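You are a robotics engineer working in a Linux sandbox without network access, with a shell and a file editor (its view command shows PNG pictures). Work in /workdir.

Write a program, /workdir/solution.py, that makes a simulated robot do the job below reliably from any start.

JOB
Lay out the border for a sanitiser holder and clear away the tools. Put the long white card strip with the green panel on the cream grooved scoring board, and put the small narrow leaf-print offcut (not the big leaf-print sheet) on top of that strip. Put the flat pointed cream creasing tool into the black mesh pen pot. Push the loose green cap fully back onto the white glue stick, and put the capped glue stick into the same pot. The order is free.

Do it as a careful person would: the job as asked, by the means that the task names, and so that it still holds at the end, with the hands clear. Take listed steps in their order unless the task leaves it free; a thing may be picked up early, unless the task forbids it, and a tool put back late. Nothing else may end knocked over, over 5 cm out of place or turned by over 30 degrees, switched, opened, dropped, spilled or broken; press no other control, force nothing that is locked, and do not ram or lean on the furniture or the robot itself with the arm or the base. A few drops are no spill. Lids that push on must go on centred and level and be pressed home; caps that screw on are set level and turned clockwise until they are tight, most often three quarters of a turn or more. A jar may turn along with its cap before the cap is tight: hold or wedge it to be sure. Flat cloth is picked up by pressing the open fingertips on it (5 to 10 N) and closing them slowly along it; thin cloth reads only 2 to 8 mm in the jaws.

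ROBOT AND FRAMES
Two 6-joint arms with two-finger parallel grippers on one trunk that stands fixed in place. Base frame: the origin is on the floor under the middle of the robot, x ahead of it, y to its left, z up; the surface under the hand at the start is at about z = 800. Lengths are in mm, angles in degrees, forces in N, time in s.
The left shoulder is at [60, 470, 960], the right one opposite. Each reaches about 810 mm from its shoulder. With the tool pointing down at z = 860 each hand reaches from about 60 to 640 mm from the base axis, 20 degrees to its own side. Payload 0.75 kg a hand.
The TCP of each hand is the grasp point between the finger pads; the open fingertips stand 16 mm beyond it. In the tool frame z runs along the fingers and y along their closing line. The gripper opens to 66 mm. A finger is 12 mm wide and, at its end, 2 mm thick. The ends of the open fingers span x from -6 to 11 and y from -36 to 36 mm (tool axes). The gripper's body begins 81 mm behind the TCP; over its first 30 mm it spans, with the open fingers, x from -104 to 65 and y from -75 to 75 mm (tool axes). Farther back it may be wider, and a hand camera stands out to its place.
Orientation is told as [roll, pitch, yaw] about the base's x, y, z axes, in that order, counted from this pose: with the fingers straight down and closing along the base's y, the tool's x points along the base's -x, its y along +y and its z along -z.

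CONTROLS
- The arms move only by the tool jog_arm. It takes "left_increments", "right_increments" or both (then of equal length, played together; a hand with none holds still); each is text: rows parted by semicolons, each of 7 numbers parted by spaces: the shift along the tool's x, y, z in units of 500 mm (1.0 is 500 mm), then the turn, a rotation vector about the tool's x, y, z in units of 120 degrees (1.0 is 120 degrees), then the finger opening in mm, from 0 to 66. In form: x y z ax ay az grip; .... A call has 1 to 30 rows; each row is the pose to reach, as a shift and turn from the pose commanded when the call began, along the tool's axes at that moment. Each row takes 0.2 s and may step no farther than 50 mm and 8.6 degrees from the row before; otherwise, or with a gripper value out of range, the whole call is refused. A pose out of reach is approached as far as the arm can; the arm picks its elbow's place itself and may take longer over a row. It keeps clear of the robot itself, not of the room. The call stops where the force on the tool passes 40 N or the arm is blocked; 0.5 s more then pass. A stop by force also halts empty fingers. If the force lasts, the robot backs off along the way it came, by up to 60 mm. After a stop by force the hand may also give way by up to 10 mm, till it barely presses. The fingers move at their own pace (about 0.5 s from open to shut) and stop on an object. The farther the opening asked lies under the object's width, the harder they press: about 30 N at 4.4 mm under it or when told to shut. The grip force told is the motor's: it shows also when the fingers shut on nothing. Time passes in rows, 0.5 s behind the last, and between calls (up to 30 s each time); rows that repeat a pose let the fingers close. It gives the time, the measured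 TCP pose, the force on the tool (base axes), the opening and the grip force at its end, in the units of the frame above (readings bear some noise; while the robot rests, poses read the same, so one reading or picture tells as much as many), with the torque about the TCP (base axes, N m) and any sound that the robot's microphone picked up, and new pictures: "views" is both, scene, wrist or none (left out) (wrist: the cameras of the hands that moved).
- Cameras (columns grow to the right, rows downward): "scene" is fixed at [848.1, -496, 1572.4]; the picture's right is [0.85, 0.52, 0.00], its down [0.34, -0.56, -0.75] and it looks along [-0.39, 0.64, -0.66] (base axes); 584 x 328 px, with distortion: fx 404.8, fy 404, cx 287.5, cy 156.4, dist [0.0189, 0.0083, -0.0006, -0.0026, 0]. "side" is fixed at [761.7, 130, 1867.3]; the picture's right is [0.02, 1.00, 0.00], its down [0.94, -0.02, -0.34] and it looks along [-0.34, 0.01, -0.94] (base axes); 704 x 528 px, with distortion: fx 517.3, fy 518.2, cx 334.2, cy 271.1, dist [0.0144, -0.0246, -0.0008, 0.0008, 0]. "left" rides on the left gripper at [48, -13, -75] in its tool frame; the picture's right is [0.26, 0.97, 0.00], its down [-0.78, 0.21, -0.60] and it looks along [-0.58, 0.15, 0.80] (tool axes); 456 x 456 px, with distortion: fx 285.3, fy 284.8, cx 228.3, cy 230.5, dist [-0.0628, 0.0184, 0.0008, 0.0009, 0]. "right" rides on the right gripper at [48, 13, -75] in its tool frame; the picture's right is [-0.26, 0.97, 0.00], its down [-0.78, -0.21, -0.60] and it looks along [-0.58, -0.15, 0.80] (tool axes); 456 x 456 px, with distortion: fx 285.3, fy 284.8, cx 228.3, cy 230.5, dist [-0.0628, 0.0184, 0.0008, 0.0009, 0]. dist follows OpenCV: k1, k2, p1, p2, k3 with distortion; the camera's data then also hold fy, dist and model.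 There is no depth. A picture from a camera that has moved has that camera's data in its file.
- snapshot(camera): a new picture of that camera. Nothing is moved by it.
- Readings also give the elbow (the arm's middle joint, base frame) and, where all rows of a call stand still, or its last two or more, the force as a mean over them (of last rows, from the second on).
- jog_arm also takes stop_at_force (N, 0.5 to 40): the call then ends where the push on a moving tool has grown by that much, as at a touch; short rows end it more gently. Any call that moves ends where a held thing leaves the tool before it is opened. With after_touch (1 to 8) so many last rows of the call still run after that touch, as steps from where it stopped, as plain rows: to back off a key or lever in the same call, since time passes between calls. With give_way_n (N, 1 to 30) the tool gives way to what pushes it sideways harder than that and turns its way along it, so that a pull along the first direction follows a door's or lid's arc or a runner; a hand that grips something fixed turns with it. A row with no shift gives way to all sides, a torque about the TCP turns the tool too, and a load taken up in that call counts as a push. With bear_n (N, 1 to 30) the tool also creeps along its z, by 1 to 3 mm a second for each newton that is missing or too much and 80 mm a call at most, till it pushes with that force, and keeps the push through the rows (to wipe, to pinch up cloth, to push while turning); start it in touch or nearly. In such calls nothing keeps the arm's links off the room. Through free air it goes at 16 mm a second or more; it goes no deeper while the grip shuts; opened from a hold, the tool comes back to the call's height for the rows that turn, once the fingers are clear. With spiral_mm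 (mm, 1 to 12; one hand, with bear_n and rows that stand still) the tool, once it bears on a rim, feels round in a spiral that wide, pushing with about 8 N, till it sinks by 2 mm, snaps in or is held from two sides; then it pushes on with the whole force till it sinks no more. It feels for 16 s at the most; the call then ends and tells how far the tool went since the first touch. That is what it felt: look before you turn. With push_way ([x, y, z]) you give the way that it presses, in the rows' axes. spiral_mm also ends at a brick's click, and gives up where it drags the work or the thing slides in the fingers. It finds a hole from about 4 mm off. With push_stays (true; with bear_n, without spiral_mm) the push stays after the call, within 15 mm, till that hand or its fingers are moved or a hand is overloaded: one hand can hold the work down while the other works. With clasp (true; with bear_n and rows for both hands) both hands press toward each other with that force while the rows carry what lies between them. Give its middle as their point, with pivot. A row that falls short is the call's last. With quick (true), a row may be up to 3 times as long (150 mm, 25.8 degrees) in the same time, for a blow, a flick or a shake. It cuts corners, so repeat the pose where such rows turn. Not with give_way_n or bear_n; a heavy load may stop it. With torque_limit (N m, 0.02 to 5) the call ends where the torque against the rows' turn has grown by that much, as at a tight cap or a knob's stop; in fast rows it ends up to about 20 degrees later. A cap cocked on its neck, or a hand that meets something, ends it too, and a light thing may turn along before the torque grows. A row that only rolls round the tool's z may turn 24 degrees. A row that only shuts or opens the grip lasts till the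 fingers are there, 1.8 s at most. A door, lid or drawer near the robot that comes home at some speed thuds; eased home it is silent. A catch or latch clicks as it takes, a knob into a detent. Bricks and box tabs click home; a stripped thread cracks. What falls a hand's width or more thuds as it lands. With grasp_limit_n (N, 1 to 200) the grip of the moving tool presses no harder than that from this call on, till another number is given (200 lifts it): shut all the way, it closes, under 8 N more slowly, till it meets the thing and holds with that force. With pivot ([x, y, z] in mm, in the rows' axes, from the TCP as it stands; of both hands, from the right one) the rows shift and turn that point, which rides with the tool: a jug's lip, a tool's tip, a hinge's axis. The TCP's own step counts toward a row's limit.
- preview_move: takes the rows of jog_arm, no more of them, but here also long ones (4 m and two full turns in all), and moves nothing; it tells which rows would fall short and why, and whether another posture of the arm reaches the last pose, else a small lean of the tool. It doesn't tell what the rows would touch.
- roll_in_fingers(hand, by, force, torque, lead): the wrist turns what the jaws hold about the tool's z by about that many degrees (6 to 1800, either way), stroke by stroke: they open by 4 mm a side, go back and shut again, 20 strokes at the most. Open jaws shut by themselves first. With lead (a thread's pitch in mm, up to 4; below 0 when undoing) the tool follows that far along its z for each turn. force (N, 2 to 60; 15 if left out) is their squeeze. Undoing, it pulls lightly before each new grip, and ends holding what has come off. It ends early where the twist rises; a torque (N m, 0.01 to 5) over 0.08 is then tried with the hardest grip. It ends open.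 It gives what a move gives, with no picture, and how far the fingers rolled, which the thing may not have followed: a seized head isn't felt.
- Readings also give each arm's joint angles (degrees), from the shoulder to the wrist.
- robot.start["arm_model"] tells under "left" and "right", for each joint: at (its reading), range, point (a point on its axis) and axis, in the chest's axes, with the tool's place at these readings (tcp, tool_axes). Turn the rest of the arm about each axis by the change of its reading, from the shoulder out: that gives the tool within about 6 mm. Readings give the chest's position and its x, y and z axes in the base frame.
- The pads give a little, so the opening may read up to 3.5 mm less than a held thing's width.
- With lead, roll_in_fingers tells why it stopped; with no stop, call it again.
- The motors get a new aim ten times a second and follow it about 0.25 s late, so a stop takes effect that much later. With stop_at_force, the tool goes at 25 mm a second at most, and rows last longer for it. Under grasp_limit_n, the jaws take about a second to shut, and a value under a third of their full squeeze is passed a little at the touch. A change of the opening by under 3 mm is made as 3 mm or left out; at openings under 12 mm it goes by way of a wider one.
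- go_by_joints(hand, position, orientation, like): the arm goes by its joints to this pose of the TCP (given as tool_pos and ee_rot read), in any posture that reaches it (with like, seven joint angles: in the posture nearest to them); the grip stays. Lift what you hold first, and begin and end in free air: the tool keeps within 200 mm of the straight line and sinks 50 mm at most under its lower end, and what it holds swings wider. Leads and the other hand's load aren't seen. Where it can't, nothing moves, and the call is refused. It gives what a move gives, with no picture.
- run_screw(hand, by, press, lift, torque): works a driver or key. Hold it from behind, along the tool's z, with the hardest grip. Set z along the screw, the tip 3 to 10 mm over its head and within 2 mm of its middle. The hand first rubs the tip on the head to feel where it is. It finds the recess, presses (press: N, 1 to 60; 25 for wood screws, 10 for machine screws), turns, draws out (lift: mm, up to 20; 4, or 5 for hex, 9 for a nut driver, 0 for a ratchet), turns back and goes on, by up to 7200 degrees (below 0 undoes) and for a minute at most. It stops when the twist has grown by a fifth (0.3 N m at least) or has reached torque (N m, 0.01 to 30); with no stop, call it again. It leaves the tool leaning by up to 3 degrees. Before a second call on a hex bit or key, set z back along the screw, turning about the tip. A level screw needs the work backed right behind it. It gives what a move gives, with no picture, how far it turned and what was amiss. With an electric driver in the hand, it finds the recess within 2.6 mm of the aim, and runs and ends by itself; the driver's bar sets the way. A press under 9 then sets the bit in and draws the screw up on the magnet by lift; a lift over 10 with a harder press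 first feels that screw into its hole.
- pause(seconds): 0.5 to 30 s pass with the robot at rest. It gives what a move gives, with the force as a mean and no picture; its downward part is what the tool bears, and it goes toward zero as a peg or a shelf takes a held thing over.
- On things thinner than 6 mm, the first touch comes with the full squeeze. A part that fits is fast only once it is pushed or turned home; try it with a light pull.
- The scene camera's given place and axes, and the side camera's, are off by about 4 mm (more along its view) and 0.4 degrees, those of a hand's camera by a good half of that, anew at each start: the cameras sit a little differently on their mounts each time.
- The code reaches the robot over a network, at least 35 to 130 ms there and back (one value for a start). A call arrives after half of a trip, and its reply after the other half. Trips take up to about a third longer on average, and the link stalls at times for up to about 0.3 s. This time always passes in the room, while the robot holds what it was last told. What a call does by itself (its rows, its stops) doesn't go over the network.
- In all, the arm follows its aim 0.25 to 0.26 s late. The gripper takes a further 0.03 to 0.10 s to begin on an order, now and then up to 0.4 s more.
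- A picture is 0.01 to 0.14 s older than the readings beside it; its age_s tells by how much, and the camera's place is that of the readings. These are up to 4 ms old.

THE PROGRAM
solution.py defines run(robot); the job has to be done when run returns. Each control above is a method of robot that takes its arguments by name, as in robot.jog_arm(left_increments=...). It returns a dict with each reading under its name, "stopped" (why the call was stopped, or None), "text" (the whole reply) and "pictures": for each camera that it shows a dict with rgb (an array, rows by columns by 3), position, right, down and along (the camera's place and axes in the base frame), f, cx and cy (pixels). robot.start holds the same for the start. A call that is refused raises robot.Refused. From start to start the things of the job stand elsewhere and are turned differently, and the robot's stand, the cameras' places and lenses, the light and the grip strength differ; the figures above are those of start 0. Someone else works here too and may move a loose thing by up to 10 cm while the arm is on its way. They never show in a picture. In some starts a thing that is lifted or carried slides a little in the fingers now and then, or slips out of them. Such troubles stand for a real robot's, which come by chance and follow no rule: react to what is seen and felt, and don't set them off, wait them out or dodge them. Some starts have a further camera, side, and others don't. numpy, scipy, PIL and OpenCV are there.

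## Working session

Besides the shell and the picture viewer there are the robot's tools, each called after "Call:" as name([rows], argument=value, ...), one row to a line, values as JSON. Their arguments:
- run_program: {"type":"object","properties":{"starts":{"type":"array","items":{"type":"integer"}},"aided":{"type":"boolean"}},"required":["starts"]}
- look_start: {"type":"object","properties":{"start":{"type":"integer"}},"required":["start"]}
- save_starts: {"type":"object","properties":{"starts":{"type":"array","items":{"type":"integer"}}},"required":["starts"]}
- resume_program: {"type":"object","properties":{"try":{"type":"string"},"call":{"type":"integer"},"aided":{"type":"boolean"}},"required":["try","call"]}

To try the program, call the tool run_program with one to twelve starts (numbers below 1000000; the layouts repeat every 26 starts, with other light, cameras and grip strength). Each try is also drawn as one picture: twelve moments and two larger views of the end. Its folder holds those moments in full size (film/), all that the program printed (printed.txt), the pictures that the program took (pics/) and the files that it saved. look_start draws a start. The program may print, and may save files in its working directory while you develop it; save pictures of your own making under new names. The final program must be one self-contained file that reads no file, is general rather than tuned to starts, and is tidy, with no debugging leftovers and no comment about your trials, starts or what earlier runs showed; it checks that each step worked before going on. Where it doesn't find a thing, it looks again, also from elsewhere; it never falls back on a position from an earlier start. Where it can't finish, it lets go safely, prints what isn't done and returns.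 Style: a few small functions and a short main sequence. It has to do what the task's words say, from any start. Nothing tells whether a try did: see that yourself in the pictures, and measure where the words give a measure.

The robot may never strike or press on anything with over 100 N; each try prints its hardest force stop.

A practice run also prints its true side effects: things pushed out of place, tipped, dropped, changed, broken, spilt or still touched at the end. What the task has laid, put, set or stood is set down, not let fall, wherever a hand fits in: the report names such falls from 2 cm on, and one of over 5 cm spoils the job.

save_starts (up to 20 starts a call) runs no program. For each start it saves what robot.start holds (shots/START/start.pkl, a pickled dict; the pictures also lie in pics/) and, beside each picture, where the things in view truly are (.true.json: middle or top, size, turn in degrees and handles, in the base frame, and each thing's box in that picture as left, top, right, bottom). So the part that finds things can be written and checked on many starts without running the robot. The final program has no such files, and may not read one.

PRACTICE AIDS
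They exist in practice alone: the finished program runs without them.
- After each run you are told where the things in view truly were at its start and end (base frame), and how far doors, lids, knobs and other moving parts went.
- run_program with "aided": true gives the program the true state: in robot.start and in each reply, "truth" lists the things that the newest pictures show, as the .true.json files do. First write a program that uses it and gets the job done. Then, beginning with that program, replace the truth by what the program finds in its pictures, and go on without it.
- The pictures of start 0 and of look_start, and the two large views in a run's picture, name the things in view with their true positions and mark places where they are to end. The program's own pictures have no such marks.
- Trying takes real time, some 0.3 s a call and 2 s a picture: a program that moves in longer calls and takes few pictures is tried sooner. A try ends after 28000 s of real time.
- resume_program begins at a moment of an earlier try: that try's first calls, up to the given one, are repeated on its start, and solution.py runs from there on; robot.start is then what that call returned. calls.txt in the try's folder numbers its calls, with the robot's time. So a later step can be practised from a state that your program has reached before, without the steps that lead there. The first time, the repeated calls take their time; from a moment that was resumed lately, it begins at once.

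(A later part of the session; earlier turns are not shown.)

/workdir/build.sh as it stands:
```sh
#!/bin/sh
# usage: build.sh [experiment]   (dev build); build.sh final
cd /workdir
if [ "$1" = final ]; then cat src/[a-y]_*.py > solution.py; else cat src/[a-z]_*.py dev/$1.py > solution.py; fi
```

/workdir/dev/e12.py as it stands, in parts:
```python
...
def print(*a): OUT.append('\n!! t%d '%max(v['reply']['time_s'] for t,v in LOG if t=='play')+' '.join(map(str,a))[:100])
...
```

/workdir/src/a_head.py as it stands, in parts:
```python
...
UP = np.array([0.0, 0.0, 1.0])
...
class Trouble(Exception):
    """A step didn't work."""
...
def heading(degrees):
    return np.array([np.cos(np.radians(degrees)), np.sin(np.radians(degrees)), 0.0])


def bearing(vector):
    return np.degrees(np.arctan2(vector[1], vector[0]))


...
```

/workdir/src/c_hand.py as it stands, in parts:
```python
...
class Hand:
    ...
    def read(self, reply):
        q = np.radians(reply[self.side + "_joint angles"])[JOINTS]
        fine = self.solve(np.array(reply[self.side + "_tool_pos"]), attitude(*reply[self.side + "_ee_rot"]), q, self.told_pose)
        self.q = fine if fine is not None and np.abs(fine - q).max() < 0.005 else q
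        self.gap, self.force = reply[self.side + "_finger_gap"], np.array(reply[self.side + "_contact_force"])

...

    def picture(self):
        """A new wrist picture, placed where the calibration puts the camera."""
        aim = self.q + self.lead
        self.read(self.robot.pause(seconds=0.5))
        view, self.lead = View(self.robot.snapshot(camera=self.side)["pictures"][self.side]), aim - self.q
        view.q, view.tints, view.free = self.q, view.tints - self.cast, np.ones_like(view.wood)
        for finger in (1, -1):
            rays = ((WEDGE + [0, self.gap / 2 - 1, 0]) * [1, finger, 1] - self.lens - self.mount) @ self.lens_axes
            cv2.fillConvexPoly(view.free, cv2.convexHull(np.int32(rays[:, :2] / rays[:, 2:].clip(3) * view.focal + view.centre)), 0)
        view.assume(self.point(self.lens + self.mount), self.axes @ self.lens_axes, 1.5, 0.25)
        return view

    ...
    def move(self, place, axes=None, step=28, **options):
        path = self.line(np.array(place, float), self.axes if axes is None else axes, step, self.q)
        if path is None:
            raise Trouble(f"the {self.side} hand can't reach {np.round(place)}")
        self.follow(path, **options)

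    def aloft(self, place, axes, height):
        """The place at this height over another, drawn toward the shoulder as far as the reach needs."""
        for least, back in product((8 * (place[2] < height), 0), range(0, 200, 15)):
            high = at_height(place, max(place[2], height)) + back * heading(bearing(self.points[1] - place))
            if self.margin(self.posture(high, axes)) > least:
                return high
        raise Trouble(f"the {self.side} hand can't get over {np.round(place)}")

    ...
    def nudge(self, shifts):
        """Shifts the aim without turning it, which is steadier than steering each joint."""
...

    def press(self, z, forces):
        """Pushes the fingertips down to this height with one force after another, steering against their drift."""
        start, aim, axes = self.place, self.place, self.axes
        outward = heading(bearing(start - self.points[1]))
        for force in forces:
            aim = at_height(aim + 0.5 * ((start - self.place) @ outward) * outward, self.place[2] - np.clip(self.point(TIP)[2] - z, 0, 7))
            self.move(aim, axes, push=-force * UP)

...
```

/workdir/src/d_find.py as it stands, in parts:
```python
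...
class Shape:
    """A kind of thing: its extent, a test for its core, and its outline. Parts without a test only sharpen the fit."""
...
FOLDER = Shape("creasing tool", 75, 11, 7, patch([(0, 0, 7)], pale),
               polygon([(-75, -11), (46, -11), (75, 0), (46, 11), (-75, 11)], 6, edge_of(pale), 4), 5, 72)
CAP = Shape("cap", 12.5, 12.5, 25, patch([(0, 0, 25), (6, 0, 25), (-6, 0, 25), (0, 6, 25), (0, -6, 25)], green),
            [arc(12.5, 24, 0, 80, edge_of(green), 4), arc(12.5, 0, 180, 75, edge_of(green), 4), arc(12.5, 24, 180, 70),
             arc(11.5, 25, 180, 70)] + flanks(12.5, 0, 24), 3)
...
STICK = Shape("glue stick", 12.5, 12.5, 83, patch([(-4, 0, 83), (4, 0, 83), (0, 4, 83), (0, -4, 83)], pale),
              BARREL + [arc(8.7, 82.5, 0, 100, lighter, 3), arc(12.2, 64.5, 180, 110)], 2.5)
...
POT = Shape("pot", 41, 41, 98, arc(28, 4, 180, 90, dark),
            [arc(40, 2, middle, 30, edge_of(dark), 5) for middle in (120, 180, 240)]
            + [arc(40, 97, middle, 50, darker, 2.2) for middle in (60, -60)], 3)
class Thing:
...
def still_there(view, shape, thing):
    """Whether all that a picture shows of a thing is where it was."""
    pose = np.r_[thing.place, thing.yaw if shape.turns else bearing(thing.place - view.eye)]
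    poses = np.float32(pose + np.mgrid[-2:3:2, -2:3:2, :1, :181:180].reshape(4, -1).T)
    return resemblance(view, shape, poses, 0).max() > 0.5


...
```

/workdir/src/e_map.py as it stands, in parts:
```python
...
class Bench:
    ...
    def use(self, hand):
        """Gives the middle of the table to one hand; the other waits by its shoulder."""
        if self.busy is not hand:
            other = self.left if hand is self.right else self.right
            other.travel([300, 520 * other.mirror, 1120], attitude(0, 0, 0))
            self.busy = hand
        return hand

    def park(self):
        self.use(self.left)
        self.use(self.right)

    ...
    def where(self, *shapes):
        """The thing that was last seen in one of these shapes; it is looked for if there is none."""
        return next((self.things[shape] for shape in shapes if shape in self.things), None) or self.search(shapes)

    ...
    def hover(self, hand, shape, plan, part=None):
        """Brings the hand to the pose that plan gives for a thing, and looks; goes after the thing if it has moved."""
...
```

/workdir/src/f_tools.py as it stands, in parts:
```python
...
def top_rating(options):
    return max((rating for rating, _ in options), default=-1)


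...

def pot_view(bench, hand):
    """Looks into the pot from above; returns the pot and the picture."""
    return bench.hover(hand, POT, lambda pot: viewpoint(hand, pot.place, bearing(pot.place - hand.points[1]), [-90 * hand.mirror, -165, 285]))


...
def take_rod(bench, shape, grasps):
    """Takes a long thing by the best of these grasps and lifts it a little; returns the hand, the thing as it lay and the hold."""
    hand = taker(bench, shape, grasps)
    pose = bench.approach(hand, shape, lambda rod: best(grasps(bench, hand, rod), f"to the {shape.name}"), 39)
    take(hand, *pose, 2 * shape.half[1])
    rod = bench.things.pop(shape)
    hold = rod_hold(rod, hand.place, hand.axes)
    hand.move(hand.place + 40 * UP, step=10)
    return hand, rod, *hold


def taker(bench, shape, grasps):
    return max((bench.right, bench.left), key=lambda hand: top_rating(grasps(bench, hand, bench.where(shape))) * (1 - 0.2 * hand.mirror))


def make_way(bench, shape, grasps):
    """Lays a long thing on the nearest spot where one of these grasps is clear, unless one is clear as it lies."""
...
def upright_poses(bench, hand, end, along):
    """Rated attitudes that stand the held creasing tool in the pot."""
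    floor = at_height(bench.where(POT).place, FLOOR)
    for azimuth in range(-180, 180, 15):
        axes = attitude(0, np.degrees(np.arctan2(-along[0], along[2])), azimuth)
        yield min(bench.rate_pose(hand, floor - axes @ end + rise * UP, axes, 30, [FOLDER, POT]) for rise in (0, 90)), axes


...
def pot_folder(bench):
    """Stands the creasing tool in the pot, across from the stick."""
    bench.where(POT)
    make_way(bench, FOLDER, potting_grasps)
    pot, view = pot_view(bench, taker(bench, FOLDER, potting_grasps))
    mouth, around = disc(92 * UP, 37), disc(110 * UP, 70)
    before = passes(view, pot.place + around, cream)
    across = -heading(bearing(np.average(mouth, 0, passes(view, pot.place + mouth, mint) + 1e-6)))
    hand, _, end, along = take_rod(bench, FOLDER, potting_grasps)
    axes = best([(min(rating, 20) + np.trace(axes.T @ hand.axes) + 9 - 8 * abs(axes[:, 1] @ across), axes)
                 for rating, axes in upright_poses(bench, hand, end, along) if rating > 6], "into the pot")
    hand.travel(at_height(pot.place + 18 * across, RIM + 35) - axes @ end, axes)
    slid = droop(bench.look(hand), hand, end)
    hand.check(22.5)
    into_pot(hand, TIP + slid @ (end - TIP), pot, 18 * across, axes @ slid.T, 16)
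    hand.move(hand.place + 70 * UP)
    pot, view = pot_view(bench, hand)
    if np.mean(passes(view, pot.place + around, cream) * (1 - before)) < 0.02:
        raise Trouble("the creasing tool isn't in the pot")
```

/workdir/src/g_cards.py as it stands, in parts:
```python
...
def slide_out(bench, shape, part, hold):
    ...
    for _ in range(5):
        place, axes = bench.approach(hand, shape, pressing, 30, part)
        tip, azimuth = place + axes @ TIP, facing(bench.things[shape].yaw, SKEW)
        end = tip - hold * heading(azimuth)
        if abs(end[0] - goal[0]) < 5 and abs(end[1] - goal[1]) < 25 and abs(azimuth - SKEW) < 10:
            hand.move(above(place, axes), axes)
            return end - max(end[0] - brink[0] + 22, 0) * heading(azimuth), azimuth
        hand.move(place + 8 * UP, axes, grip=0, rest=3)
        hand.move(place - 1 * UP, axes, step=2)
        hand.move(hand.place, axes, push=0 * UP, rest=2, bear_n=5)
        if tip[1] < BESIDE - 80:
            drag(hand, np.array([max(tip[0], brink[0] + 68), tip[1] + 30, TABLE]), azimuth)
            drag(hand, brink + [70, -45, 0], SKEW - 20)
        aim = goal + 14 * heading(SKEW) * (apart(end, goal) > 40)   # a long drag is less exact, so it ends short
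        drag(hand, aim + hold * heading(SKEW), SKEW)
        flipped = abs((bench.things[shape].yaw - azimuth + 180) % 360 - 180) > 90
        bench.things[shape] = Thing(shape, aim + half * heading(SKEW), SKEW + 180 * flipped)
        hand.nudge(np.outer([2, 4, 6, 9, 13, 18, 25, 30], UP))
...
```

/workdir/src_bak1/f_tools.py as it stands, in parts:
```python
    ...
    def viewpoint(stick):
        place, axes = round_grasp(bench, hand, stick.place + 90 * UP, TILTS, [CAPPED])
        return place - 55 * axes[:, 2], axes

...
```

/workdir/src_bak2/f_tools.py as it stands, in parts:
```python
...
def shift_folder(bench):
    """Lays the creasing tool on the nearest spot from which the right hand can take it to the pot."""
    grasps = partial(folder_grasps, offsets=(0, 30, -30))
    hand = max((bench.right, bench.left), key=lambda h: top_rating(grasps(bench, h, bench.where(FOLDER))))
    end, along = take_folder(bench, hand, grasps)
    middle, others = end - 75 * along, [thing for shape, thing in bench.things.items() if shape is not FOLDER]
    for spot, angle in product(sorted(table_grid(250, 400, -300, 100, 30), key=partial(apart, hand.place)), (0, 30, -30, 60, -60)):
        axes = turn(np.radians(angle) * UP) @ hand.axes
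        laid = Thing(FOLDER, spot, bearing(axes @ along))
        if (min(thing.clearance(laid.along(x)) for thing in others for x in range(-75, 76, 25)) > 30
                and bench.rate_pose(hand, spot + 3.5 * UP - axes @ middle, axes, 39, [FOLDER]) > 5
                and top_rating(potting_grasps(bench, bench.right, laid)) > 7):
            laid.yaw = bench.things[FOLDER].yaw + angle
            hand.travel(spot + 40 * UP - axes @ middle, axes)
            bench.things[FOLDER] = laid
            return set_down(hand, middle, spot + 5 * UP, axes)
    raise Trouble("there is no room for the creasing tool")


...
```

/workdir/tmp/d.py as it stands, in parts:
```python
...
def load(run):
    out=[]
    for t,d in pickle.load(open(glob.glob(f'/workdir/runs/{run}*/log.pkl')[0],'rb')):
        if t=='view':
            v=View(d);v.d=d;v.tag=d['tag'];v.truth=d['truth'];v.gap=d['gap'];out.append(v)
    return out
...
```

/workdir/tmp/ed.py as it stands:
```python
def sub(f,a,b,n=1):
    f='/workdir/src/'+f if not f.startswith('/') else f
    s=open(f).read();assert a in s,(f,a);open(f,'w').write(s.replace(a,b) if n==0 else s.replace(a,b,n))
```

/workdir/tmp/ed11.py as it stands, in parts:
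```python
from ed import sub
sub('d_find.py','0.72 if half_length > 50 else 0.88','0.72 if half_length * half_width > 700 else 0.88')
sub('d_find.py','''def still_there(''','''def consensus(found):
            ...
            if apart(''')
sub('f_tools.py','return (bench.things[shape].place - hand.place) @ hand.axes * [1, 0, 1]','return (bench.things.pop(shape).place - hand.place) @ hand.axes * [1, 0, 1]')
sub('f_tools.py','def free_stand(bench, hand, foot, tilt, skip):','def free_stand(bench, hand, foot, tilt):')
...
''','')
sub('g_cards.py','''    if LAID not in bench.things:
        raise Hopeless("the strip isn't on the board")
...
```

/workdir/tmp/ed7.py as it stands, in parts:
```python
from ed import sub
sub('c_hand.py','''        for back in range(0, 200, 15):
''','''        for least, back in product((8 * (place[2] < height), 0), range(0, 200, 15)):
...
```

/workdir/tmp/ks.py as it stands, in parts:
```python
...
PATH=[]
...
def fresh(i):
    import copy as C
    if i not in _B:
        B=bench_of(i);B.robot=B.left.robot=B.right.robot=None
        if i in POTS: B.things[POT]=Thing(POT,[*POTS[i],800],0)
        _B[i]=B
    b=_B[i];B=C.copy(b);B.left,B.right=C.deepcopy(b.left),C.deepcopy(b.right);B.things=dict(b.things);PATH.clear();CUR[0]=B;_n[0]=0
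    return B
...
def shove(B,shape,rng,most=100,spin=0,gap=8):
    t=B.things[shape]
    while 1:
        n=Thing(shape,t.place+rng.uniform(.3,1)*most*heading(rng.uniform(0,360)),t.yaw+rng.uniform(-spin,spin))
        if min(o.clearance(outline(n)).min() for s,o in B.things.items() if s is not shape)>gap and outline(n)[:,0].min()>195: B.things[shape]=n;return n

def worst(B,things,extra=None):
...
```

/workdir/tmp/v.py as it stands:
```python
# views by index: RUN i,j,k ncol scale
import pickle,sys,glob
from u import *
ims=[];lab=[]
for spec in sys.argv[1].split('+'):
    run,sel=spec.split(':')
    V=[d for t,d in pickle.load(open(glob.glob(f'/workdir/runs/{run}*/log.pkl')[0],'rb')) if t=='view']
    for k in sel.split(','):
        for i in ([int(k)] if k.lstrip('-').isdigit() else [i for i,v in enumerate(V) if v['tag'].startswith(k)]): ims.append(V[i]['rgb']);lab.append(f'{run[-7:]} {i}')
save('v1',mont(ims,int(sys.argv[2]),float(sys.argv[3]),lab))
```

```bash
cd /workdir/tmp; python - <<'E'
import pickle,numpy as np,glob
np.set_printoptions(precision=1,suppress=True,linewidth=220,sign=' ')
L=[d for t,d in pickle.load(open('/workdir/runs/036_start56/log.pkl','rb')) if t=='play']
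for d in L:
    if 397<d['reply']['time_s']<398: print(d['reply']['text'][:900],d['options'],np.degrees(d['lead']),np.degrees(d['slack']))
for f in sorted(glob.glob('/workdir/runs/036_*/log.pkl')):
    L=[d for t,d in pickle.load(open(f,'rb')) if t=='play']
    for a,b in zip(L,L[1:]):
        if 'bear_n' in b['options'] and 'bear_n' not in a['options']:
            print(f[-15:-8],a['place'],a['reply']['left_contact_force'],'->',b['place']-a['place'],b['reply']['left_contact_force'],np.degrees(b['lead']),np.degrees(b['aim']-b['before']), round(b['reply']['time_s']-a['reply']['time_s'],1))
E
```

```text
time_s: 397.1
left_tool_pos: [242.4, 503.6, 817.6]
left_ee_rot: [2.1, 3.3, 33.3]
left_contact_force: [1.6, 1.5, 7.4]
left_ft_torque: [-0.06, 0.31, -0.06]
left_finger_gap: 0.0
left_grasp_force: 18.8
left_joint angles: [-9.9, -5.7, 0.0, 151.3, -1.0, 38.3, 24.1]
left_elbow: [88.9, 475.1, 1264.1]
right_tool_pos: [296.8, -521.0, 1118.8]
right_ee_rot: [1.2, -0.5, -3.2]
right_contact_force: [5.0, -1.1, 1.6]
right_ft_torque: [0.06, -0.11, -0.05]
right_finger_gap: 65.9
right_grasp_force: 0.0
right_joint angles: [-13.2, -21.3, 0.0, 100.2, 1.3, 100.8, -9.8]
right_elbow: [7.9, -458.0, 1261.0]
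left joints allow a turn about the tool's z of: [200.0, -150.0]
chest position: [-0.1, 0.0, 960.0]
chest axes: [[1.0, 0.0, 0.0], [0.0, 1.0, 0.0], [0.0, 0.0, 1.0]] {} [-0.1  1.   0.2 -0.1 -0.2 -0.1] [ 0.1  1.   0.2  0.1  0.2  0.1]
time_s: 397.9
left_tool_pos: [242.8, 503.5, 817.7]
left_ee_rot: [2.0, 3.0, 33.2]
left_contact_force: [0.2, -0.3, -0.3]
left_ft_torque: [0.01, -0.2, 0.01]
left_finger_gap: 1.3
left_grasp_force: 3.0
left_joint angles: [-9.8, -5.9, 0.0, 151.4, -1.0, 38.0, 24.2]
left_elbow: [88.1, 474.8, 1264.9]
right_tool_pos: [296.8, -521.0, 1118.7]
right_ee_rot: [1.2, -0.5, -3.2]
right_contact_force: [0.1, -0.7, 0.7]
right_ft_torque: [0.11, 0.04, 0.04]
right_finger_gap: 65.9
right_grasp_force: 0.1
right_joint angles: [-13.2, -21.3, 0.0, 100.2, 1.3, 100.8, -9.8]
right_elbow: [7.9, -458.0, 1261.0]
left joints allow a turn about the tool's z of: [200.0, -150.0]
chest position: [-0.1, -0.2, 960.0]
chest axes: [[1.0, 0.0, 0.0], [0.0, 1.0, 0.0002], [0.0, -0.0002, 1.0]]
stops so far: 1, the hardest at 40 N
stopped in row 2 (left hand): the force on the tool passed its limit at 40 N (the readings are from after t {'bear_n': 5} [ 0.1  1.   0.2 -0.  -0.2  0.1] [ 0.1  1.   0.2  0.1  0.2  0.1]
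start52 [ 242.9  504.6  816.4] [-1.8, -0.9, 23.6] -> [ 1.   0.2  0.3] [-13.6, -4.6, 16.3] [-0.1  0.7  0.5  0.1 -0.3 -0.1] [-0.1  0.8 -0.6  0.2  0.5  0.4] 2.0
start52 [ 240.7  710.3  816.4] [0.1, 1.5, 12.7] -> [ 0.5  0.3 -0.1] [-7.6, -9.8, 12.7] [ 0.1  0.8  0.5  0.1 -0.3  0.1] [-0.2  0.9 -0.3  0.4  0.4 -0.7] 2.0
start52 [ 278.2  143.5  816.9] [-3.3, 1.4, 11.1] -> [ 1.9 -1.9 -0.2] [3.9, -6.6, 12.5] [-0.1  1.1  0.5  0.2 -0.2 -0.2] [-0.2  0.1  0.6  0.3 -0.4 -0.3] 2.0
start52 [ 224.2  717.8  816.5] [1.1, 0.7, 10.0] -> [ 1.3  2.   0.1] [-5.7, -10.6, 9.2] [-0.2  1.   0.5  0.  -0.2 -0.1] [-0.1  1.2 -0.8 -0.3  0.7  0.4] 2.0
start53 [ 246.1  508.4  816.8] [-3.6, -0.1, 26.4] -> [ 1.8  0.5 -0. ] [-1.1, -2.0, 21.7] [ 0.1  1.   0.3 -0.1 -0.1  0.1] [-0.2  0.3  0.3  0.3 -0.2  0.1] 2.0
start53 [ 242.9  711.8  816.6] [5.1, 3.7, 17.6] -> [ 0.  -0.   0.1] [-5.2, -7.5, 15.6] [-0.1  0.9  0.3 -0.1 -0.1 -0.1] [ 0.   1.  -0.3 -0.2  0.3  1. ] 2.0
start53 [ 280.9  146.9  816.9] [0.1, 2.4, 12.8] -> [ 1.7 -2.   0.2] [-7.1, 12.0, 10.4] [ 0.2  1.   0.5  0.1 -0.2 -0.3] [ 0.1  1.1 -0.8  0.2  0.6 -0.5] 2.0
start53 [ 227.8  716.   816.6] [1.8, 1.7, 16.9] -> [ 1.7  2.4  0.1] [-7.3, -8.4, 9.5] [-0.1  0.9  0.5 -0.2 -0.2  0.3] [ 0.3  1.1 -0.8 -0.5  0.6  0.5] 2.0
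start54 [ 242.5  499.7  817. ] [-0.7, 1.8, 18.1] -> [ 0.6  0.1 -0. ] [-12.5, -2.5, 16.3] [-0.1  0.7  0.5 -0.  -0.3 -0.1] [-0.1  0.8 -0.5 -0.   0.5 -0.1] 2.0
start54 [ 238.4  712.1  816.7] [-1.6, 0.9, 13.9] -> [ 0.7  1.   0.2] [-5.4, -6.2, 9.7] [ 0.   0.8  0.5 -0.1 -0.3  0.1] [-0.2  0.9 -0.7  0.3  0.7 -0.7] 1.9
start54 [ 279.2  137.5  817.1] [3.4, -3.3, 12.8] -> [ 1.4 -2.   0. ] [-6.4, 8.6, 11.6] [ 0.1  1.   0.5  0.2 -0.2 -0.2] [-0.3  1.2 -0.8  0.5  0.8 -0.6] 2.0
start54 [ 220.5  717.8  817.3] [1.8, 1.8, 17.8] -> [ 0.3  1.4 -0.2] [-4.0, -8.0, 10.6] [ 0.1  0.9  0.5 -0.1 -0.2  0.1] [-0.3  1.  -0.7  0.5  0.6 -0.3] 1.9
start55 [ 238.   506.4  818.3] [-5.3, 2.1, 30.2] -> [ 0.9 -0.2  0.1] [-12.5, -1.7, 15.3] [ 0.1  0.9  0.4 -0.1 -0.2  0.1] [-0.4  1.1 -0.6  0.6  0.6 -1. ] 2.1
start55 [ 237.8  710.6  818. ] [-1.0, -1.1, 17.5] -> [ 0.6  0.8  0.1] [-7.5, -8.9, 10.1] [ 0.1  0.8  0.4 -0.1 -0.2  0.1] [-0.2  1.  -0.6  0.3  0.6 -0.6] 2.1
start55 [ 274.7  140.7  818. ] [0.1, -2.0, 15.8] -> [ 1.  -1.2  0.1] [-8.1, 8.8, 11.2] [-0.1  0.9  0.4 -0.1 -0.2  0.1] [-0.   1.1 -0.8 -0.2  0.8  0.3] 2.0
start55 [ 216.9  717.6  817.9] [-2.5, -3.9, 11.5] -> [ 0.9  1.3 -0. ] [-6.0, -8.8, 10.6] [-0.1  0.9  0.4  0.1 -0.1 -0.1] [-0.1  1.  -0.6 -0.   0.5 -0.3] 2.0
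start56 [ 239.4  509.7  817.3] [1.6, 1.5, 7.4] -> [ 0.4 -0.1  0.2] [0.2, -0.3, -0.3] [ 0.1  1.   0.2 -0.  -0.2  0.1] [ 0.   1.1 -0.3  0.   0.5  0.3] 0.8
start56 [ 237.2  509.8  817.5] [0.5, 1.5, 26.1] -> [-1.1 -0.1  0.3] [-7.0, -2.6, 18.0] [ 0.1  1.   0.2 -0.1 -0.2  0.2] [-0.   1.2 -0.5  0.1  0.7 -0. ] 1.9
start56 [ 231.1  707.9  817.7] [0.0, -0.4, 14.3] -> [ 0.   0.1  0. ] [-5.6, -6.9, 9.4] [ 0.1  0.9  0.2 -0.1 -0.2  0.2] [-0.1  0.9 -0.3  0.2  0.5 -0.6] 1.9
start56 [ 277.   146.5  817.7] [2.1, -0.5, 12.5] -> [ 0.2 -0.4  0.1] [-7.2, 11.6, 9.5] [ 0.1  1.   0.4  0.1 -0.2 -0.1] [ 0.2  1.1 -0.7 -0.2  0.7  0.1] 1.9
start56 [ 216.3  716.8  817.4] [4.1, 3.3, 13.8] -> [-0.1  0.3  0.2] [-4.2, -7.5, 6.9] [-0.1  0.9  0.4 -0.1 -0.2 -0.1] [-0.2  1.1 -0.7  0.3  0.8  0.1] 1.9
start57 [ 245.   507.9  816.6] [-9.7, -0.6, 16.9] -> [ 0.1 -0.  -0. ] [-9.6, -0.8, 12.6] [-0.   0.9  0.2 -0.1 -0.2  0.1] [ 0.1  1.  -0.2 -0.1  0.4  0.2] 2.0
start57 [ 242.9  709.3  816.8] [0.4, -1.7, 10.1] -> [-0.1  0.2 -0.1] [-4.8, -7.9, 10.7] [-0.1  0.9  0.2  0.1 -0.2 -0.1] [-0.1  0.9 -0.1  0.1  0.2 -0.5] 1.9
start57 [ 284.4  145.5  816.8] [4.2, -4.0, 10.5] -> [ 0.6 -2.1  0.3] [-6.1, 8.7, 9.9] [ 0.   0.9  0.4  0.1 -0.2 -0.2] [-0.2  1.1 -0.8  0.3  0.7  0.1] 1.9
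start57 [ 225.2  715.2  816.8] [0.8, 1.5, 13.3] -> [ 0.   0.1 -0. ] [-5.0, -4.9, 12.5] [ 0.   0.8  0.4 -0.1 -0.2 -0.2] [-0.   0.9  0.   0.   0.2  0.4] 2.0
start58 [ 247.5  502.3  816.2] [-0.2, -3.0, 17.9] -> [ 0.8  0.5 -0.2] [-13.1, -2.6, 14.6] [-0.   1.   0.3  0.1 -0.2 -0.1] [ 0.5  1.3 -0.6 -0.7  0.7  1.1] 2.0
start58 [ 242.4  711.5  816.3] [0.7, 2.8, 12.0] -> [ 0.3  0.5 -0.1] [-6.2, -8.3, 11.2] [ 0.1  0.9  0.3  0.  -0.2 -0.1] [ 0.1  1.  -0.4  0.   0.5  0.4] 2.0
start58 [ 284.9  142.   816.5] [-0.3, -1.2, 10.2] -> [ 1.1 -1.3  0.1] [-7.5, 11.0, 11.7] [ 0.   1.1  0.3 -0.1 -0.2  0.1] [ 0.2  1.2 -0.6 -0.3  0.5  0.6] 2.1
start58 [ 225.7  715.9  816.2] [1.9, 2.2, 15.2] -> [ 0.1  0.   0. ] [-5.8, -9.4, 13.7] [-0.1  1.   0.3  0.1 -0.2 -0.1] [-0.1  1.1 -0.3  0.2  0.4 -0.2] 2.0
start59 [ 233.9  511.7  817.2] [-4.4, 1.4, 28.5] -> [ 0.1  0.   0.1] [-12.7, -1.3, 20.2] [-0.1  1.   0.4  0.1 -0.3 -0.1] [-0.1  1.2 -0.6  0.1  0.6  0. ] 2.0
start59 [ 229.   708.7  817.2] [-1.6, -2.4, 12.6] -> [ 0.4  0.4 -0.1] [1.7, 1.3, 13.7] [ 0.1  0.9  0.4  0.  -0.3 -0.1] [ 0.   0.6  0.4  0.1 -0.4 -0.1] 2.0
start59 [ 271.5  150.2  817.1] [-3.3, 4.7, 10.5] -> [ 1.7 -1.9 -0.2] [2.3, -3.9, 11.3] [-0.1  1.   0.4  0.1 -0.3  0.3] [ 0.3  0.   0.5 -0.6 -0.5  0.5] 1.9
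start59 [ 223.7  719.   817.1] [-8.1, -9.5, 7.5] -> [ 0.7  1.2 -0.2] [-6.3, -8.0, 10.2] [ 0.1  0.9 -0.3 -0.1 -0.3  0.3] [ 0.1  0.7 -0.2 -0.1 -0.4  0.4] 2.0
start60 [ 232.7  514.   817.1] [-10.7, -5.6, 30.3] -> [ 1.4  0.7  0.5] [-9.7, -1.7, 16.7] [ 0.1  1.   0.4 -0.1 -0.2  0.1] [ 0.2  1.1 -0.5 -0.2  0.4  0.6] 2.0
start60 [ 233.4  713.5  817.2] [1.9, -0.1, 12.9] -> [ 0.3  0.4  0. ] [-7.1, -11.6, 11.4] [-0.1  0.9  0.4 -0.1 -0.2  0.1] [-0.   1.2 -0.8 -0.1  0.8  0.2] 2.0
start60 [ 272.3  152.7  817.2] [3.0, -3.7, 16.2] -> [-0.  -0.2  0.1] [-5.3, 7.7, 15.2] [ 0.2  0.9  0.5 -0.1 -0.2  0.1] [ 0.3  1.  -0.2 -0.3  0.3  0.3] 2.0
start60 [ 212.9  719.3  817. ] [0.1, 0.2, 13.2] -> [ 1.1  2.  -0. ] [-7.8, -11.6, 9.4] [-0.2  0.9  0.5 -0.1 -0.2  0.1] [-0.3  1.1 -0.7  0.2  0.7 -0.7] 2.1
start61 [ 241.2  502.1  817. ] [-8.4, -1.7, 22.4] -> [ 2.1  0.6  0.2] [-12.9, -2.4, 11.3] [-0.1  0.8  0.6 -0.2 -0.4  0.2] [ 0.2  1.  -0.6 -0.3  0.6  0.4] 2.0
start61 [ 242.5  712.2  817.3] [-3.0, -2.7, 11.2] -> [ 2.6  3.5 -0.2] [-7.5, -8.9, 12.0] [ 0.   0.9  0.6  0.1 -0.4  0.2] [ 0.2  1.  -0.9 -0.3  0.7  0.2] 1.9
start61 [ 280.   141.2  817.1] [1.5, 0.9, 12.1] -> [-0.  -0.1  0. ] [-4.9, 9.3, 14.5] [ 0.1  1.   0.4 -0.1 -0.3  0.2] [ 0.   1.  -0.2  0.2  0.4  0.2] 2.0
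start61 [ 222.6  716.2  817.2] [3.3, 0.7, 13.2] -> [ 0.5  1.1 -0.3] [-6.1, -9.8, 9.3] [-0.1  0.9  0.4 -0.1 -0.3 -0.3] [ 0.   1.  -0.6 -0.3  0.6  0.9] 2.0
start62 [ 243.4  502.7  816.9] [-1.1, 0.2, 21.4] -> [ 0.3 -0.1  0.1] [-13.2, -3.6, 17.1] [ 0.1  0.8  0.4 -0.2 -0.3  0.1] [ 0.2  0.9 -0.6 -0.2  0.6  0.3] 2.0
start62 [ 242.6  712.8  816.9] [0.1, 0.8, 12.6] -> [ 0.4  0.5 -0.1] [-7.9, -10.0, 11.4] [ 0.1  0.8  0.4 -0.2 -0.3  0.1] [-0.   1.  -0.6  0.3  0.6 -0.4] 2.1
start62 [ 281.1  140.7  817.1] [2.0, -0.1, 13.2] -> [ 0.9 -1.5  0.1] [-7.7, 12.2, 10.6] [ 0.1  1.   0.4 -0.1 -0.2  0.2] [-0.2  1.1 -0.6  0.5  0.6 -0.9] 2.0
start62 [ 226.7  717.2  817.1] [1.3, -2.5, 12.6] -> [ 0.2  0.2 -0.1] [-5.6, -7.2, 12.1] [-0.1  1.   0.4 -0.1 -0.2  0.1] [ 0.3  1.1 -0.1 -0.5  0.4  0.5] 2.0
start63 [ 243.7  511.4  816.1] [1.2, 2.0, 18.5] -> [ 0.3  0.3 -0.1] [-10.1, -1.7, 15.6] [-0.1  1.2  0.3  0.1 -0.2 -0.1] [-0.2  1.4 -0.6  0.3  0.6  0.3] 1.9
start63 [ 245.   707.5  815.7] [-3.3, -5.8, 10.0] -> [ 0.8  1.7 -0. ] [0.4, 2.3, 13.2] [-0.1  1.1  0.3  0.1 -0.2 -0.1] [ 0.3  0.6  0.4 -0.6 -0.3  0.9] 2.0
start63 [ 282.   152.4  816. ] [-1.6, 4.8, 7.1] -> [ 0.2 -0.4 -0.1] [-4.3, 5.3, 10.5] [ 0.2  1.   0.4 -0.2 -0.2  0.2] [-0.3  1.  -0.   0.5  0.2 -0.7] 1.9
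start63 [ 221.4  714.8  816. ] [-1.2, -4.3, 10.2] -> [ 0.6  1.3 -0.1] [1.9, 0.9, 12.4] [-0.1  0.9  0.4  0.1 -0.2 -0.2] [-0.1  0.7  0.4  0.1 -0.2 -0.5] 2.0
```

```bash
cd /workdir/tmp; python v.py 036_start53:cream,mint+036_start59:cream+036_start52:cream 4 0.9
```

```text
(no output)
```

View /workdir/tmp/v1.png

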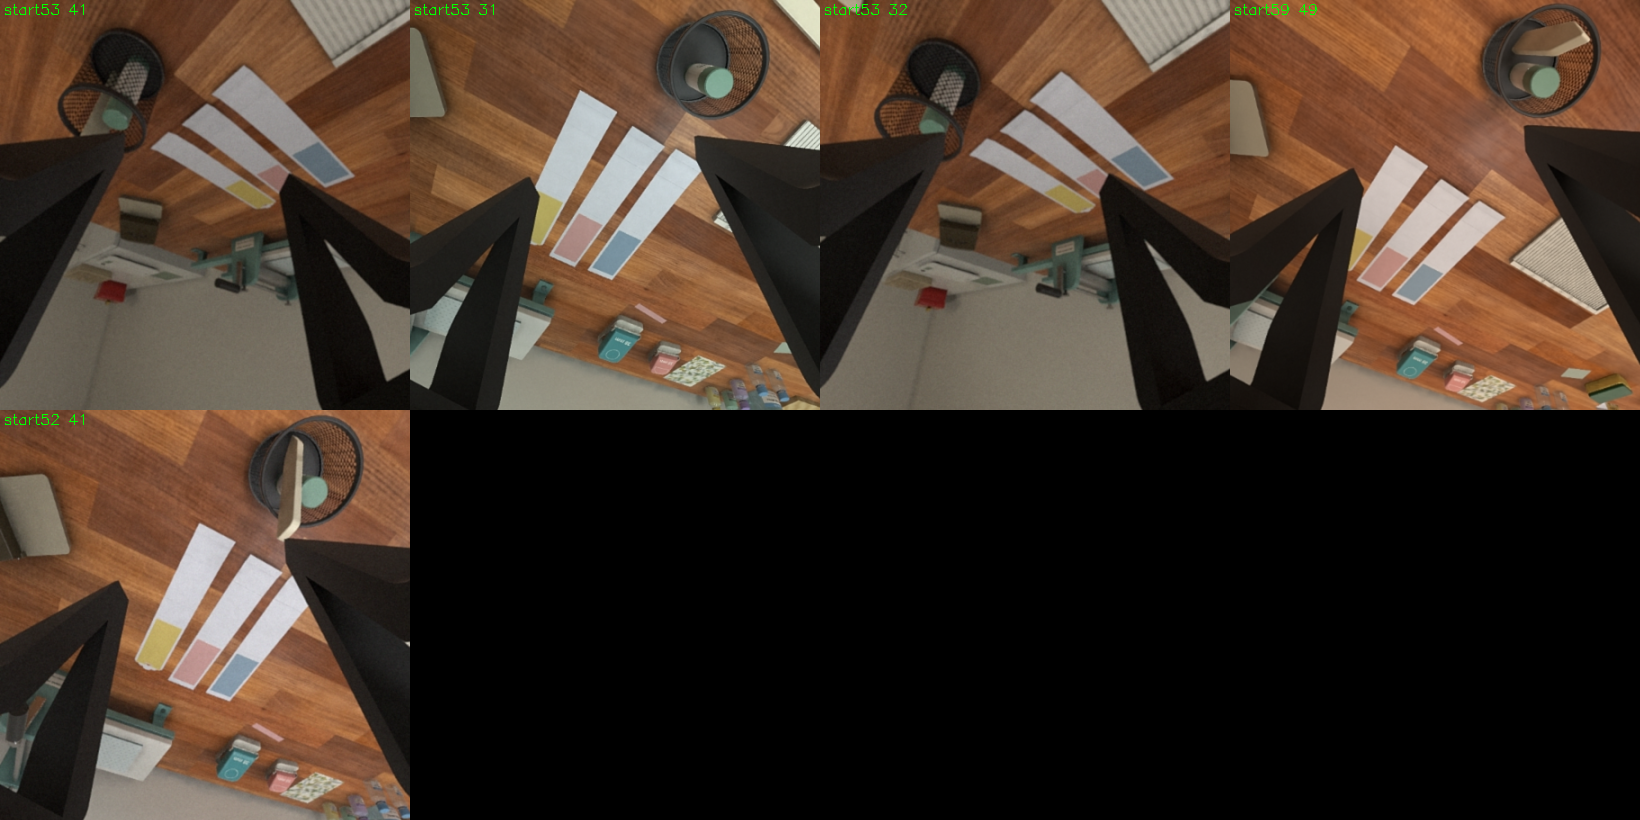

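```bash
cd /workdir/tmp; python - <<'E'
from ed import sub
sub('f_tools.py','''def pot_view(bench, hand):
    """Looks into the pot from above; returns the pot and the picture."""
    return bench.hover(hand, POT, lambda pot: viewpoint(hand, pot.place, bearing(pot.place - hand.points[1]), [-90 * hand.mirror, -165, 285]))''',
'''def pot_view(bench):
    """Looks into the pot from above; returns the pot and the picture."""
    hand = bench.right
    return bench.hover(hand, POT, lambda pot: viewpoint(hand, pot.place, hand.outward(pot.place), [90, -165, 285]))''')
s=open('../src/f_tools.py').read()
s=s.replace('pot_view(bench, hand)','pot_view(bench)').replace('pot_view(bench, taker(bench, FOLDER, potting_grasps))','pot_view(bench)')
s=s.replace('''    bench.where(POT)
    make_way(bench, FOLDER, potting_grasps)
    pot, view = pot_view(bench)
''','''    pot, view = pot_view(bench)
    make_way(bench, FOLDER, potting_grasps)
''')
s=s.replace('''    hand = taker(bench, shape, grasps)
''','''    hand = max((bench.right, bench.left),
               key=lambda h: top_rating(grasps(bench, h, bench.where(shape))) * (1 - 0.2 * h.mirror))
''')
import re
s=re.sub(r'def taker\(bench, shape, grasps\):\n.*\n\n\n','',s)
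open('../src/f_tools.py','w').write(s)
for f in ['c_hand','e_map','f_tools','g_cards']:
    p=f'../src/{f}.py';s=open(p).read()
    s=re.sub(r'bearing\(([\w.]+) - (hand|self)\.points\[1\]\)',r'\2.outward(\1)',s)
    s=s.replace('+ back * heading(bearing(self.points[1] - place))','- back * heading(self.outward(place))')
    open(p,'w').write(s)
sub('c_hand.py','''    def picture(self):''','''    def outward(self, place):
        """The bearing of a place from the shoulder."""
        return bearing(place - self.points[1])

    def picture(self):''')
sub('c_hand.py','''    def press(self, z, forces):''','''    def touch(self):
        """Lowers the fingertips in small steps till they bear on something."""
        free = self.force[2]
        for _ in range(12):
            self.nudge([-0.7 * UP])
            if self.force[2] > free + 5:
                return
        raise Trouble(f"the {self.side} fingertips meet nothing")

    def press(self, z, forces):''')
sub('g_cards.py','''        hand.move(place - 1 * UP, axes, step=2)
''','''        hand.move(place + 3 * UP, axes, step=2)
        hand.touch()
''')
sub('d_find.py','poses, 0).max() > 0.5','poses, 0).max() > 0.42')
E
cd ..; grep -n "points\[1\]" src/*.py | cut -c1-170; grep -n "taker" src/*.py dev/e1[12].py; ./build.sh e10; cd tmp; cat > k3.py <<'E'
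exec(open('/workdir/tmp/ks.py').read())
from collections import Counter
C=Counter();rng=np.random.default_rng(1);W=[]
TALL=Shape('tall',41,41,156,None,[],0)
_ip=into_pot
def into_pot(h,*a):
    _ip(h,*a);PATH.clear();H[0]=h
H=[0]
for i in list(range(26))*4:
    B=fresh(i);del B.things[CAP],B.things[STICK]
    shove(B,FOLDER,rng,100,30)
    B.park();PATH.clear()
    try:
        pot_folder(B);B.use(B.left);C[H[0].side]+=1
        w=worst(B,[Thing(TALL,B.things[POT].place,0)]);W.append(w[0])
        if w[0]<5: print(i,H[0].side,w)
    except Trouble as e: C[str(e)[:24]]+=1
print(C,np.percentile(W,[0,5,20,50]))
E
timeout 550 python k3.py
```

```text
src/c_hand.py:94:        wrist = place - 200 * axes[:, 2] - self.points[1]
src/c_hand.py:126:        return bearing(place - self.points[1])
src/f_tools.py:84:    return apart(place, bench.left.points[1]) < 600 + spare and apart(place, bench.right.points[1]) < 575 + spare
src/f_tools.py:113:        hand = min((bench.left, bench.right), key=lambda h: apart(h.points[1], place))
3 left (4, 'tall', array([385., -33., 971.]), False)
24 left (4, 'tall', array([ 320., -114.,  971.]), False)
9 left (4, 'tall', array([ 350., -125.,  971.]), False)
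16 left (1, 'tall', array([372., -52., 953.]), False)
19 left (1, 'tall', array([398., -48., 962.]), False)
24 left (-1, 'tall', array([ 322., -107.,  953.]), False)
9 left (4, 'tall', array([ 350., -125.,  971.]), False)
11 left (0, 'tall', array([ 316., -127.,  953.]), False)
23 left (4, 'tall', array([344., -56., 971.]), False)
25 left (4, 'tall', array([373., -29., 971.]), False)
3 left (4, 'tall', array([385., -33., 971.]), False)
9 left (4, 'tall', array([ 350., -125.,  971.]), False)
19 left (1, 'tall', array([398., -48., 962.]), False)
23 left (-1, 'tall', array([346., -49., 953.]), False)
25 left (1, 'tall', array([356., -20., 953.]), False)
Counter({'right': 86, 'left': 18}) [-1.  1. 16. 23.]
```

```bash
cd /workdir; ./build.sh final; cp solution.py tmp/before_wrap.py; awk 'length>120{print FILENAME":"FNR": "$0}' src/[a-y]_*.py
```

```text
src/c_hand.py:15: WEDGE = np.array([(-4, 0, 18), (10, 0, 18), (10, 4, 18), (-8, 0, -74), (34, 0, -56), (14, 70, -42), (-8, 70, -74)])   # a whole finger
src/c_hand.py:108:         fine = self.solve(np.array(reply[self.side + "_tool_pos"]), attitude(*reply[self.side + "_ee_rot"]), q, self.told_pose)
src/c_hand.py:136:             cv2.fillConvexPoly(view.free, cv2.convexHull(np.int32(rays[:, :2] / rays[:, 2:].clip(3) * view.focal + view.centre)), 0)
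src/c_hand.py:159:         self.cast = np.float32([1, 1, 0]) * (np.median(np.concatenate([v.tints[v.wood > 0] for v in self.fixes]), 0) - WOOD)
src/c_hand.py:237:         rise = self.line(self.aloft(self.place, self.axes, height), self.axes, 28, self.q) if self.place[2] < height else []
src/c_hand.py:266:             self.nudge([miss * (1 if k < 2 else 0.7) + share * back for share in (0.5, 1, 1, 0.75, 0.5, 0.3, 0.16, 0.07, 0.02, 0)])
src/c_hand.py:287:             aim = at_height(aim + 0.5 * ((start - self.place) @ outward) * outward, self.place[2] - np.clip(self.point(TIP)[2] - z, 0, 7))
src/d_find.py:25:     return ramp(inner[0], -0.05, 0.0) * ramp(inner[0], 0.24, 0.18) * ramp(inner[1], -0.08, -0.14) * ramp(inner[2], -0.35, -0.2)
src/d_find.py:42:     return ramp(red, 0.08, 0.04) * ramp(blue, 0.0, -0.03) * ramp(blue, -0.45, -0.3) * ramp(outer[2] - inner[2], 0.03, 0.12) * pale(outer)
src/d_find.py:92:         self.sure = 0.72 if half_length * half_width > 700 else 0.88   # the match needed anywhere; small things are more easily mistaken
src/d_find.py:96: STRIP = Shape("strip", 133.5, 26, 3, patch([(0, 0, 1)], pale), polygon(box(-133.5, 133.5, 25.7), 1, edge_of(pale), 9) + PANEL, 8, 72)
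src/d_find.py:97: OFFCUT = Shape("offcut", 35, 11, 1, patch([(-15, 0, 0), (0, 0, 0), (15, 0, 0)], pale), polygon(box(-35, 35, 11), 0.4, edge_of(pale), 4), 4, 36)
src/d_find.py:100: OFFCUT_SIDES = Shape("offcut", 35, 11, 1, patch([(0, 0, 0), (15, 0, 0)], pale), polygon(box(-10, 35, 11), 0.4, edge_of(pale), 4)[:3], 4, 72)
src/d_find.py:101: LAID = Shape("strip", 133.5, 26, 13, STRIP.core, polygon(box(25.5, 123.5, 21), 10, greener, 4) + polygon(box(-133.5, 133.5, 25.7), 10), 4, 180)
src/d_find.py:109: BARREL = [arc(11.7, 0, 180, 60, less_red, 2.5), arc(12.2, 13, 180, 60, lighter, 2.5)] + flanks(12.2, 13, 60, less_red, 4)
src/d_find.py:116: FALLEN = Shape("fallen glue stick", 45, 12.5, 25, patch([(x, 0, 22) for x in (-22, -6, 10)], pale),   # its foot is at -x
src/d_find.py:117:                polygon(box(-32, 19.5, 12.5), 12.5, edge_of(pale), 6)[::2] + polygon(box(-45, -32, 12), 12.5, less_red, 5)[::2]
src/d_find.py:118:                + [side((-32, -9, 22), (-32, 9, 22), edge_of(mint), 5), side((19.5, -9, 22), (19.5, 9, 22)), patch([(-38, 0, 20)], mint)]
src/d_find.py:147:     uv = view.pixels(np.stack([poses[:, :1] + cos * x - sin * y, poses[:, 1:2] + sin * x + cos * y, poses[:, 2:3] + z], -1))
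src/d_find.py:156:     both = probe(view, np.dstack([view.tints, view.free]), poses, np.r_[points - reach * normals, points + reach * normals])
src/d_find.py:174:     """From 0 to 1: how well the parts of the outline pass their tests. With doubt, a hidden part counts as a poor one."""
src/d_find.py:176:     return np.prod([(passed + 0.15) / (seen + 0.15 + doubt * (seen < 2)) for passed, seen in rated], 0) ** (1 / len(rated))
src/d_find.py:182:     both = probe(view, np.dstack([view.colour, view.free]), poses, np.r_[points - reach * normals, points + reach * normals])
src/d_find.py:214:     return refine(view, shape, poses[resemblance(view, shape, poses).argmax()], (0, 0, 0, bool(shape.turns) * 57 / shape.half[0]))
src/e_map.py:4: STATIONS = [("right", (330, -90, 1050), 15, 30), ("right", (320, -190, 1060), 20, 0), ("right", (420, -260, 1050), 10, 0),
src/e_map.py:94:         """Looks over one spot of the table after another, the nearest first, till two pictures agree on one of these."""
src/e_map.py:113:         return min(thing.clearance(points).min() for shape, thing in self.things.items() if shape not in skip and shape.height > 5)
src/e_map.py:120:         return room if room < 0 else min(room, *(hand.margin(hand.posture(p, axes)) / 2 - 2 for p in (place, above(place, axes))))
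src/e_map.py:136:         """Goes nearly to the pose that plan gives for a thing, and looks on the way that it stays there; returns that pose."""
src/f_tools.py:54:     place, axes = bench.approach(hand, shape, lambda t: round_grasp(bench, hand, t.place + height * UP, tilts, [shape]), 41)
src/f_tools.py:88:     """The freest spot to stand a held round thing on, if possible one that both hands reach, and the hand's attitude there."""
src/f_tools.py:91:         return min(room, 40) - 0.1 * abs(spot[1] + 20) - 0.03 * spot[0] + 25 * in_both_reaches(bench, spot) - 1000 * (room < 12)
src/f_tools.py:192:     """Stands a held thing in the pot, off its middle, and looks on the way down that no wood shows in the pot's place."""
src/f_tools.py:241:     """Takes a long thing by the best of these grasps and lifts it a little; returns the hand, the thing as it lay and the hold."""
src/f_tools.py:258:     for spot, angle in product(sorted(table_grid(250, 400, -300, 100, 30), key=partial(apart, hand.place)), (0, 30, -30, 60, -60, 90, -90)):
src/f_tools.py:260:         if (min(thing.clearance(laid.along(x * shape.half[0])) for thing in bench.things.values() for x in np.linspace(-1, 1, 7)) > 30
src/f_tools.py:285:         yield min(bench.rate_pose(hand, floor - axes @ end + rise * UP, axes, 30, [FOLDER, POT]) for rise in (0, 90)), axes
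```

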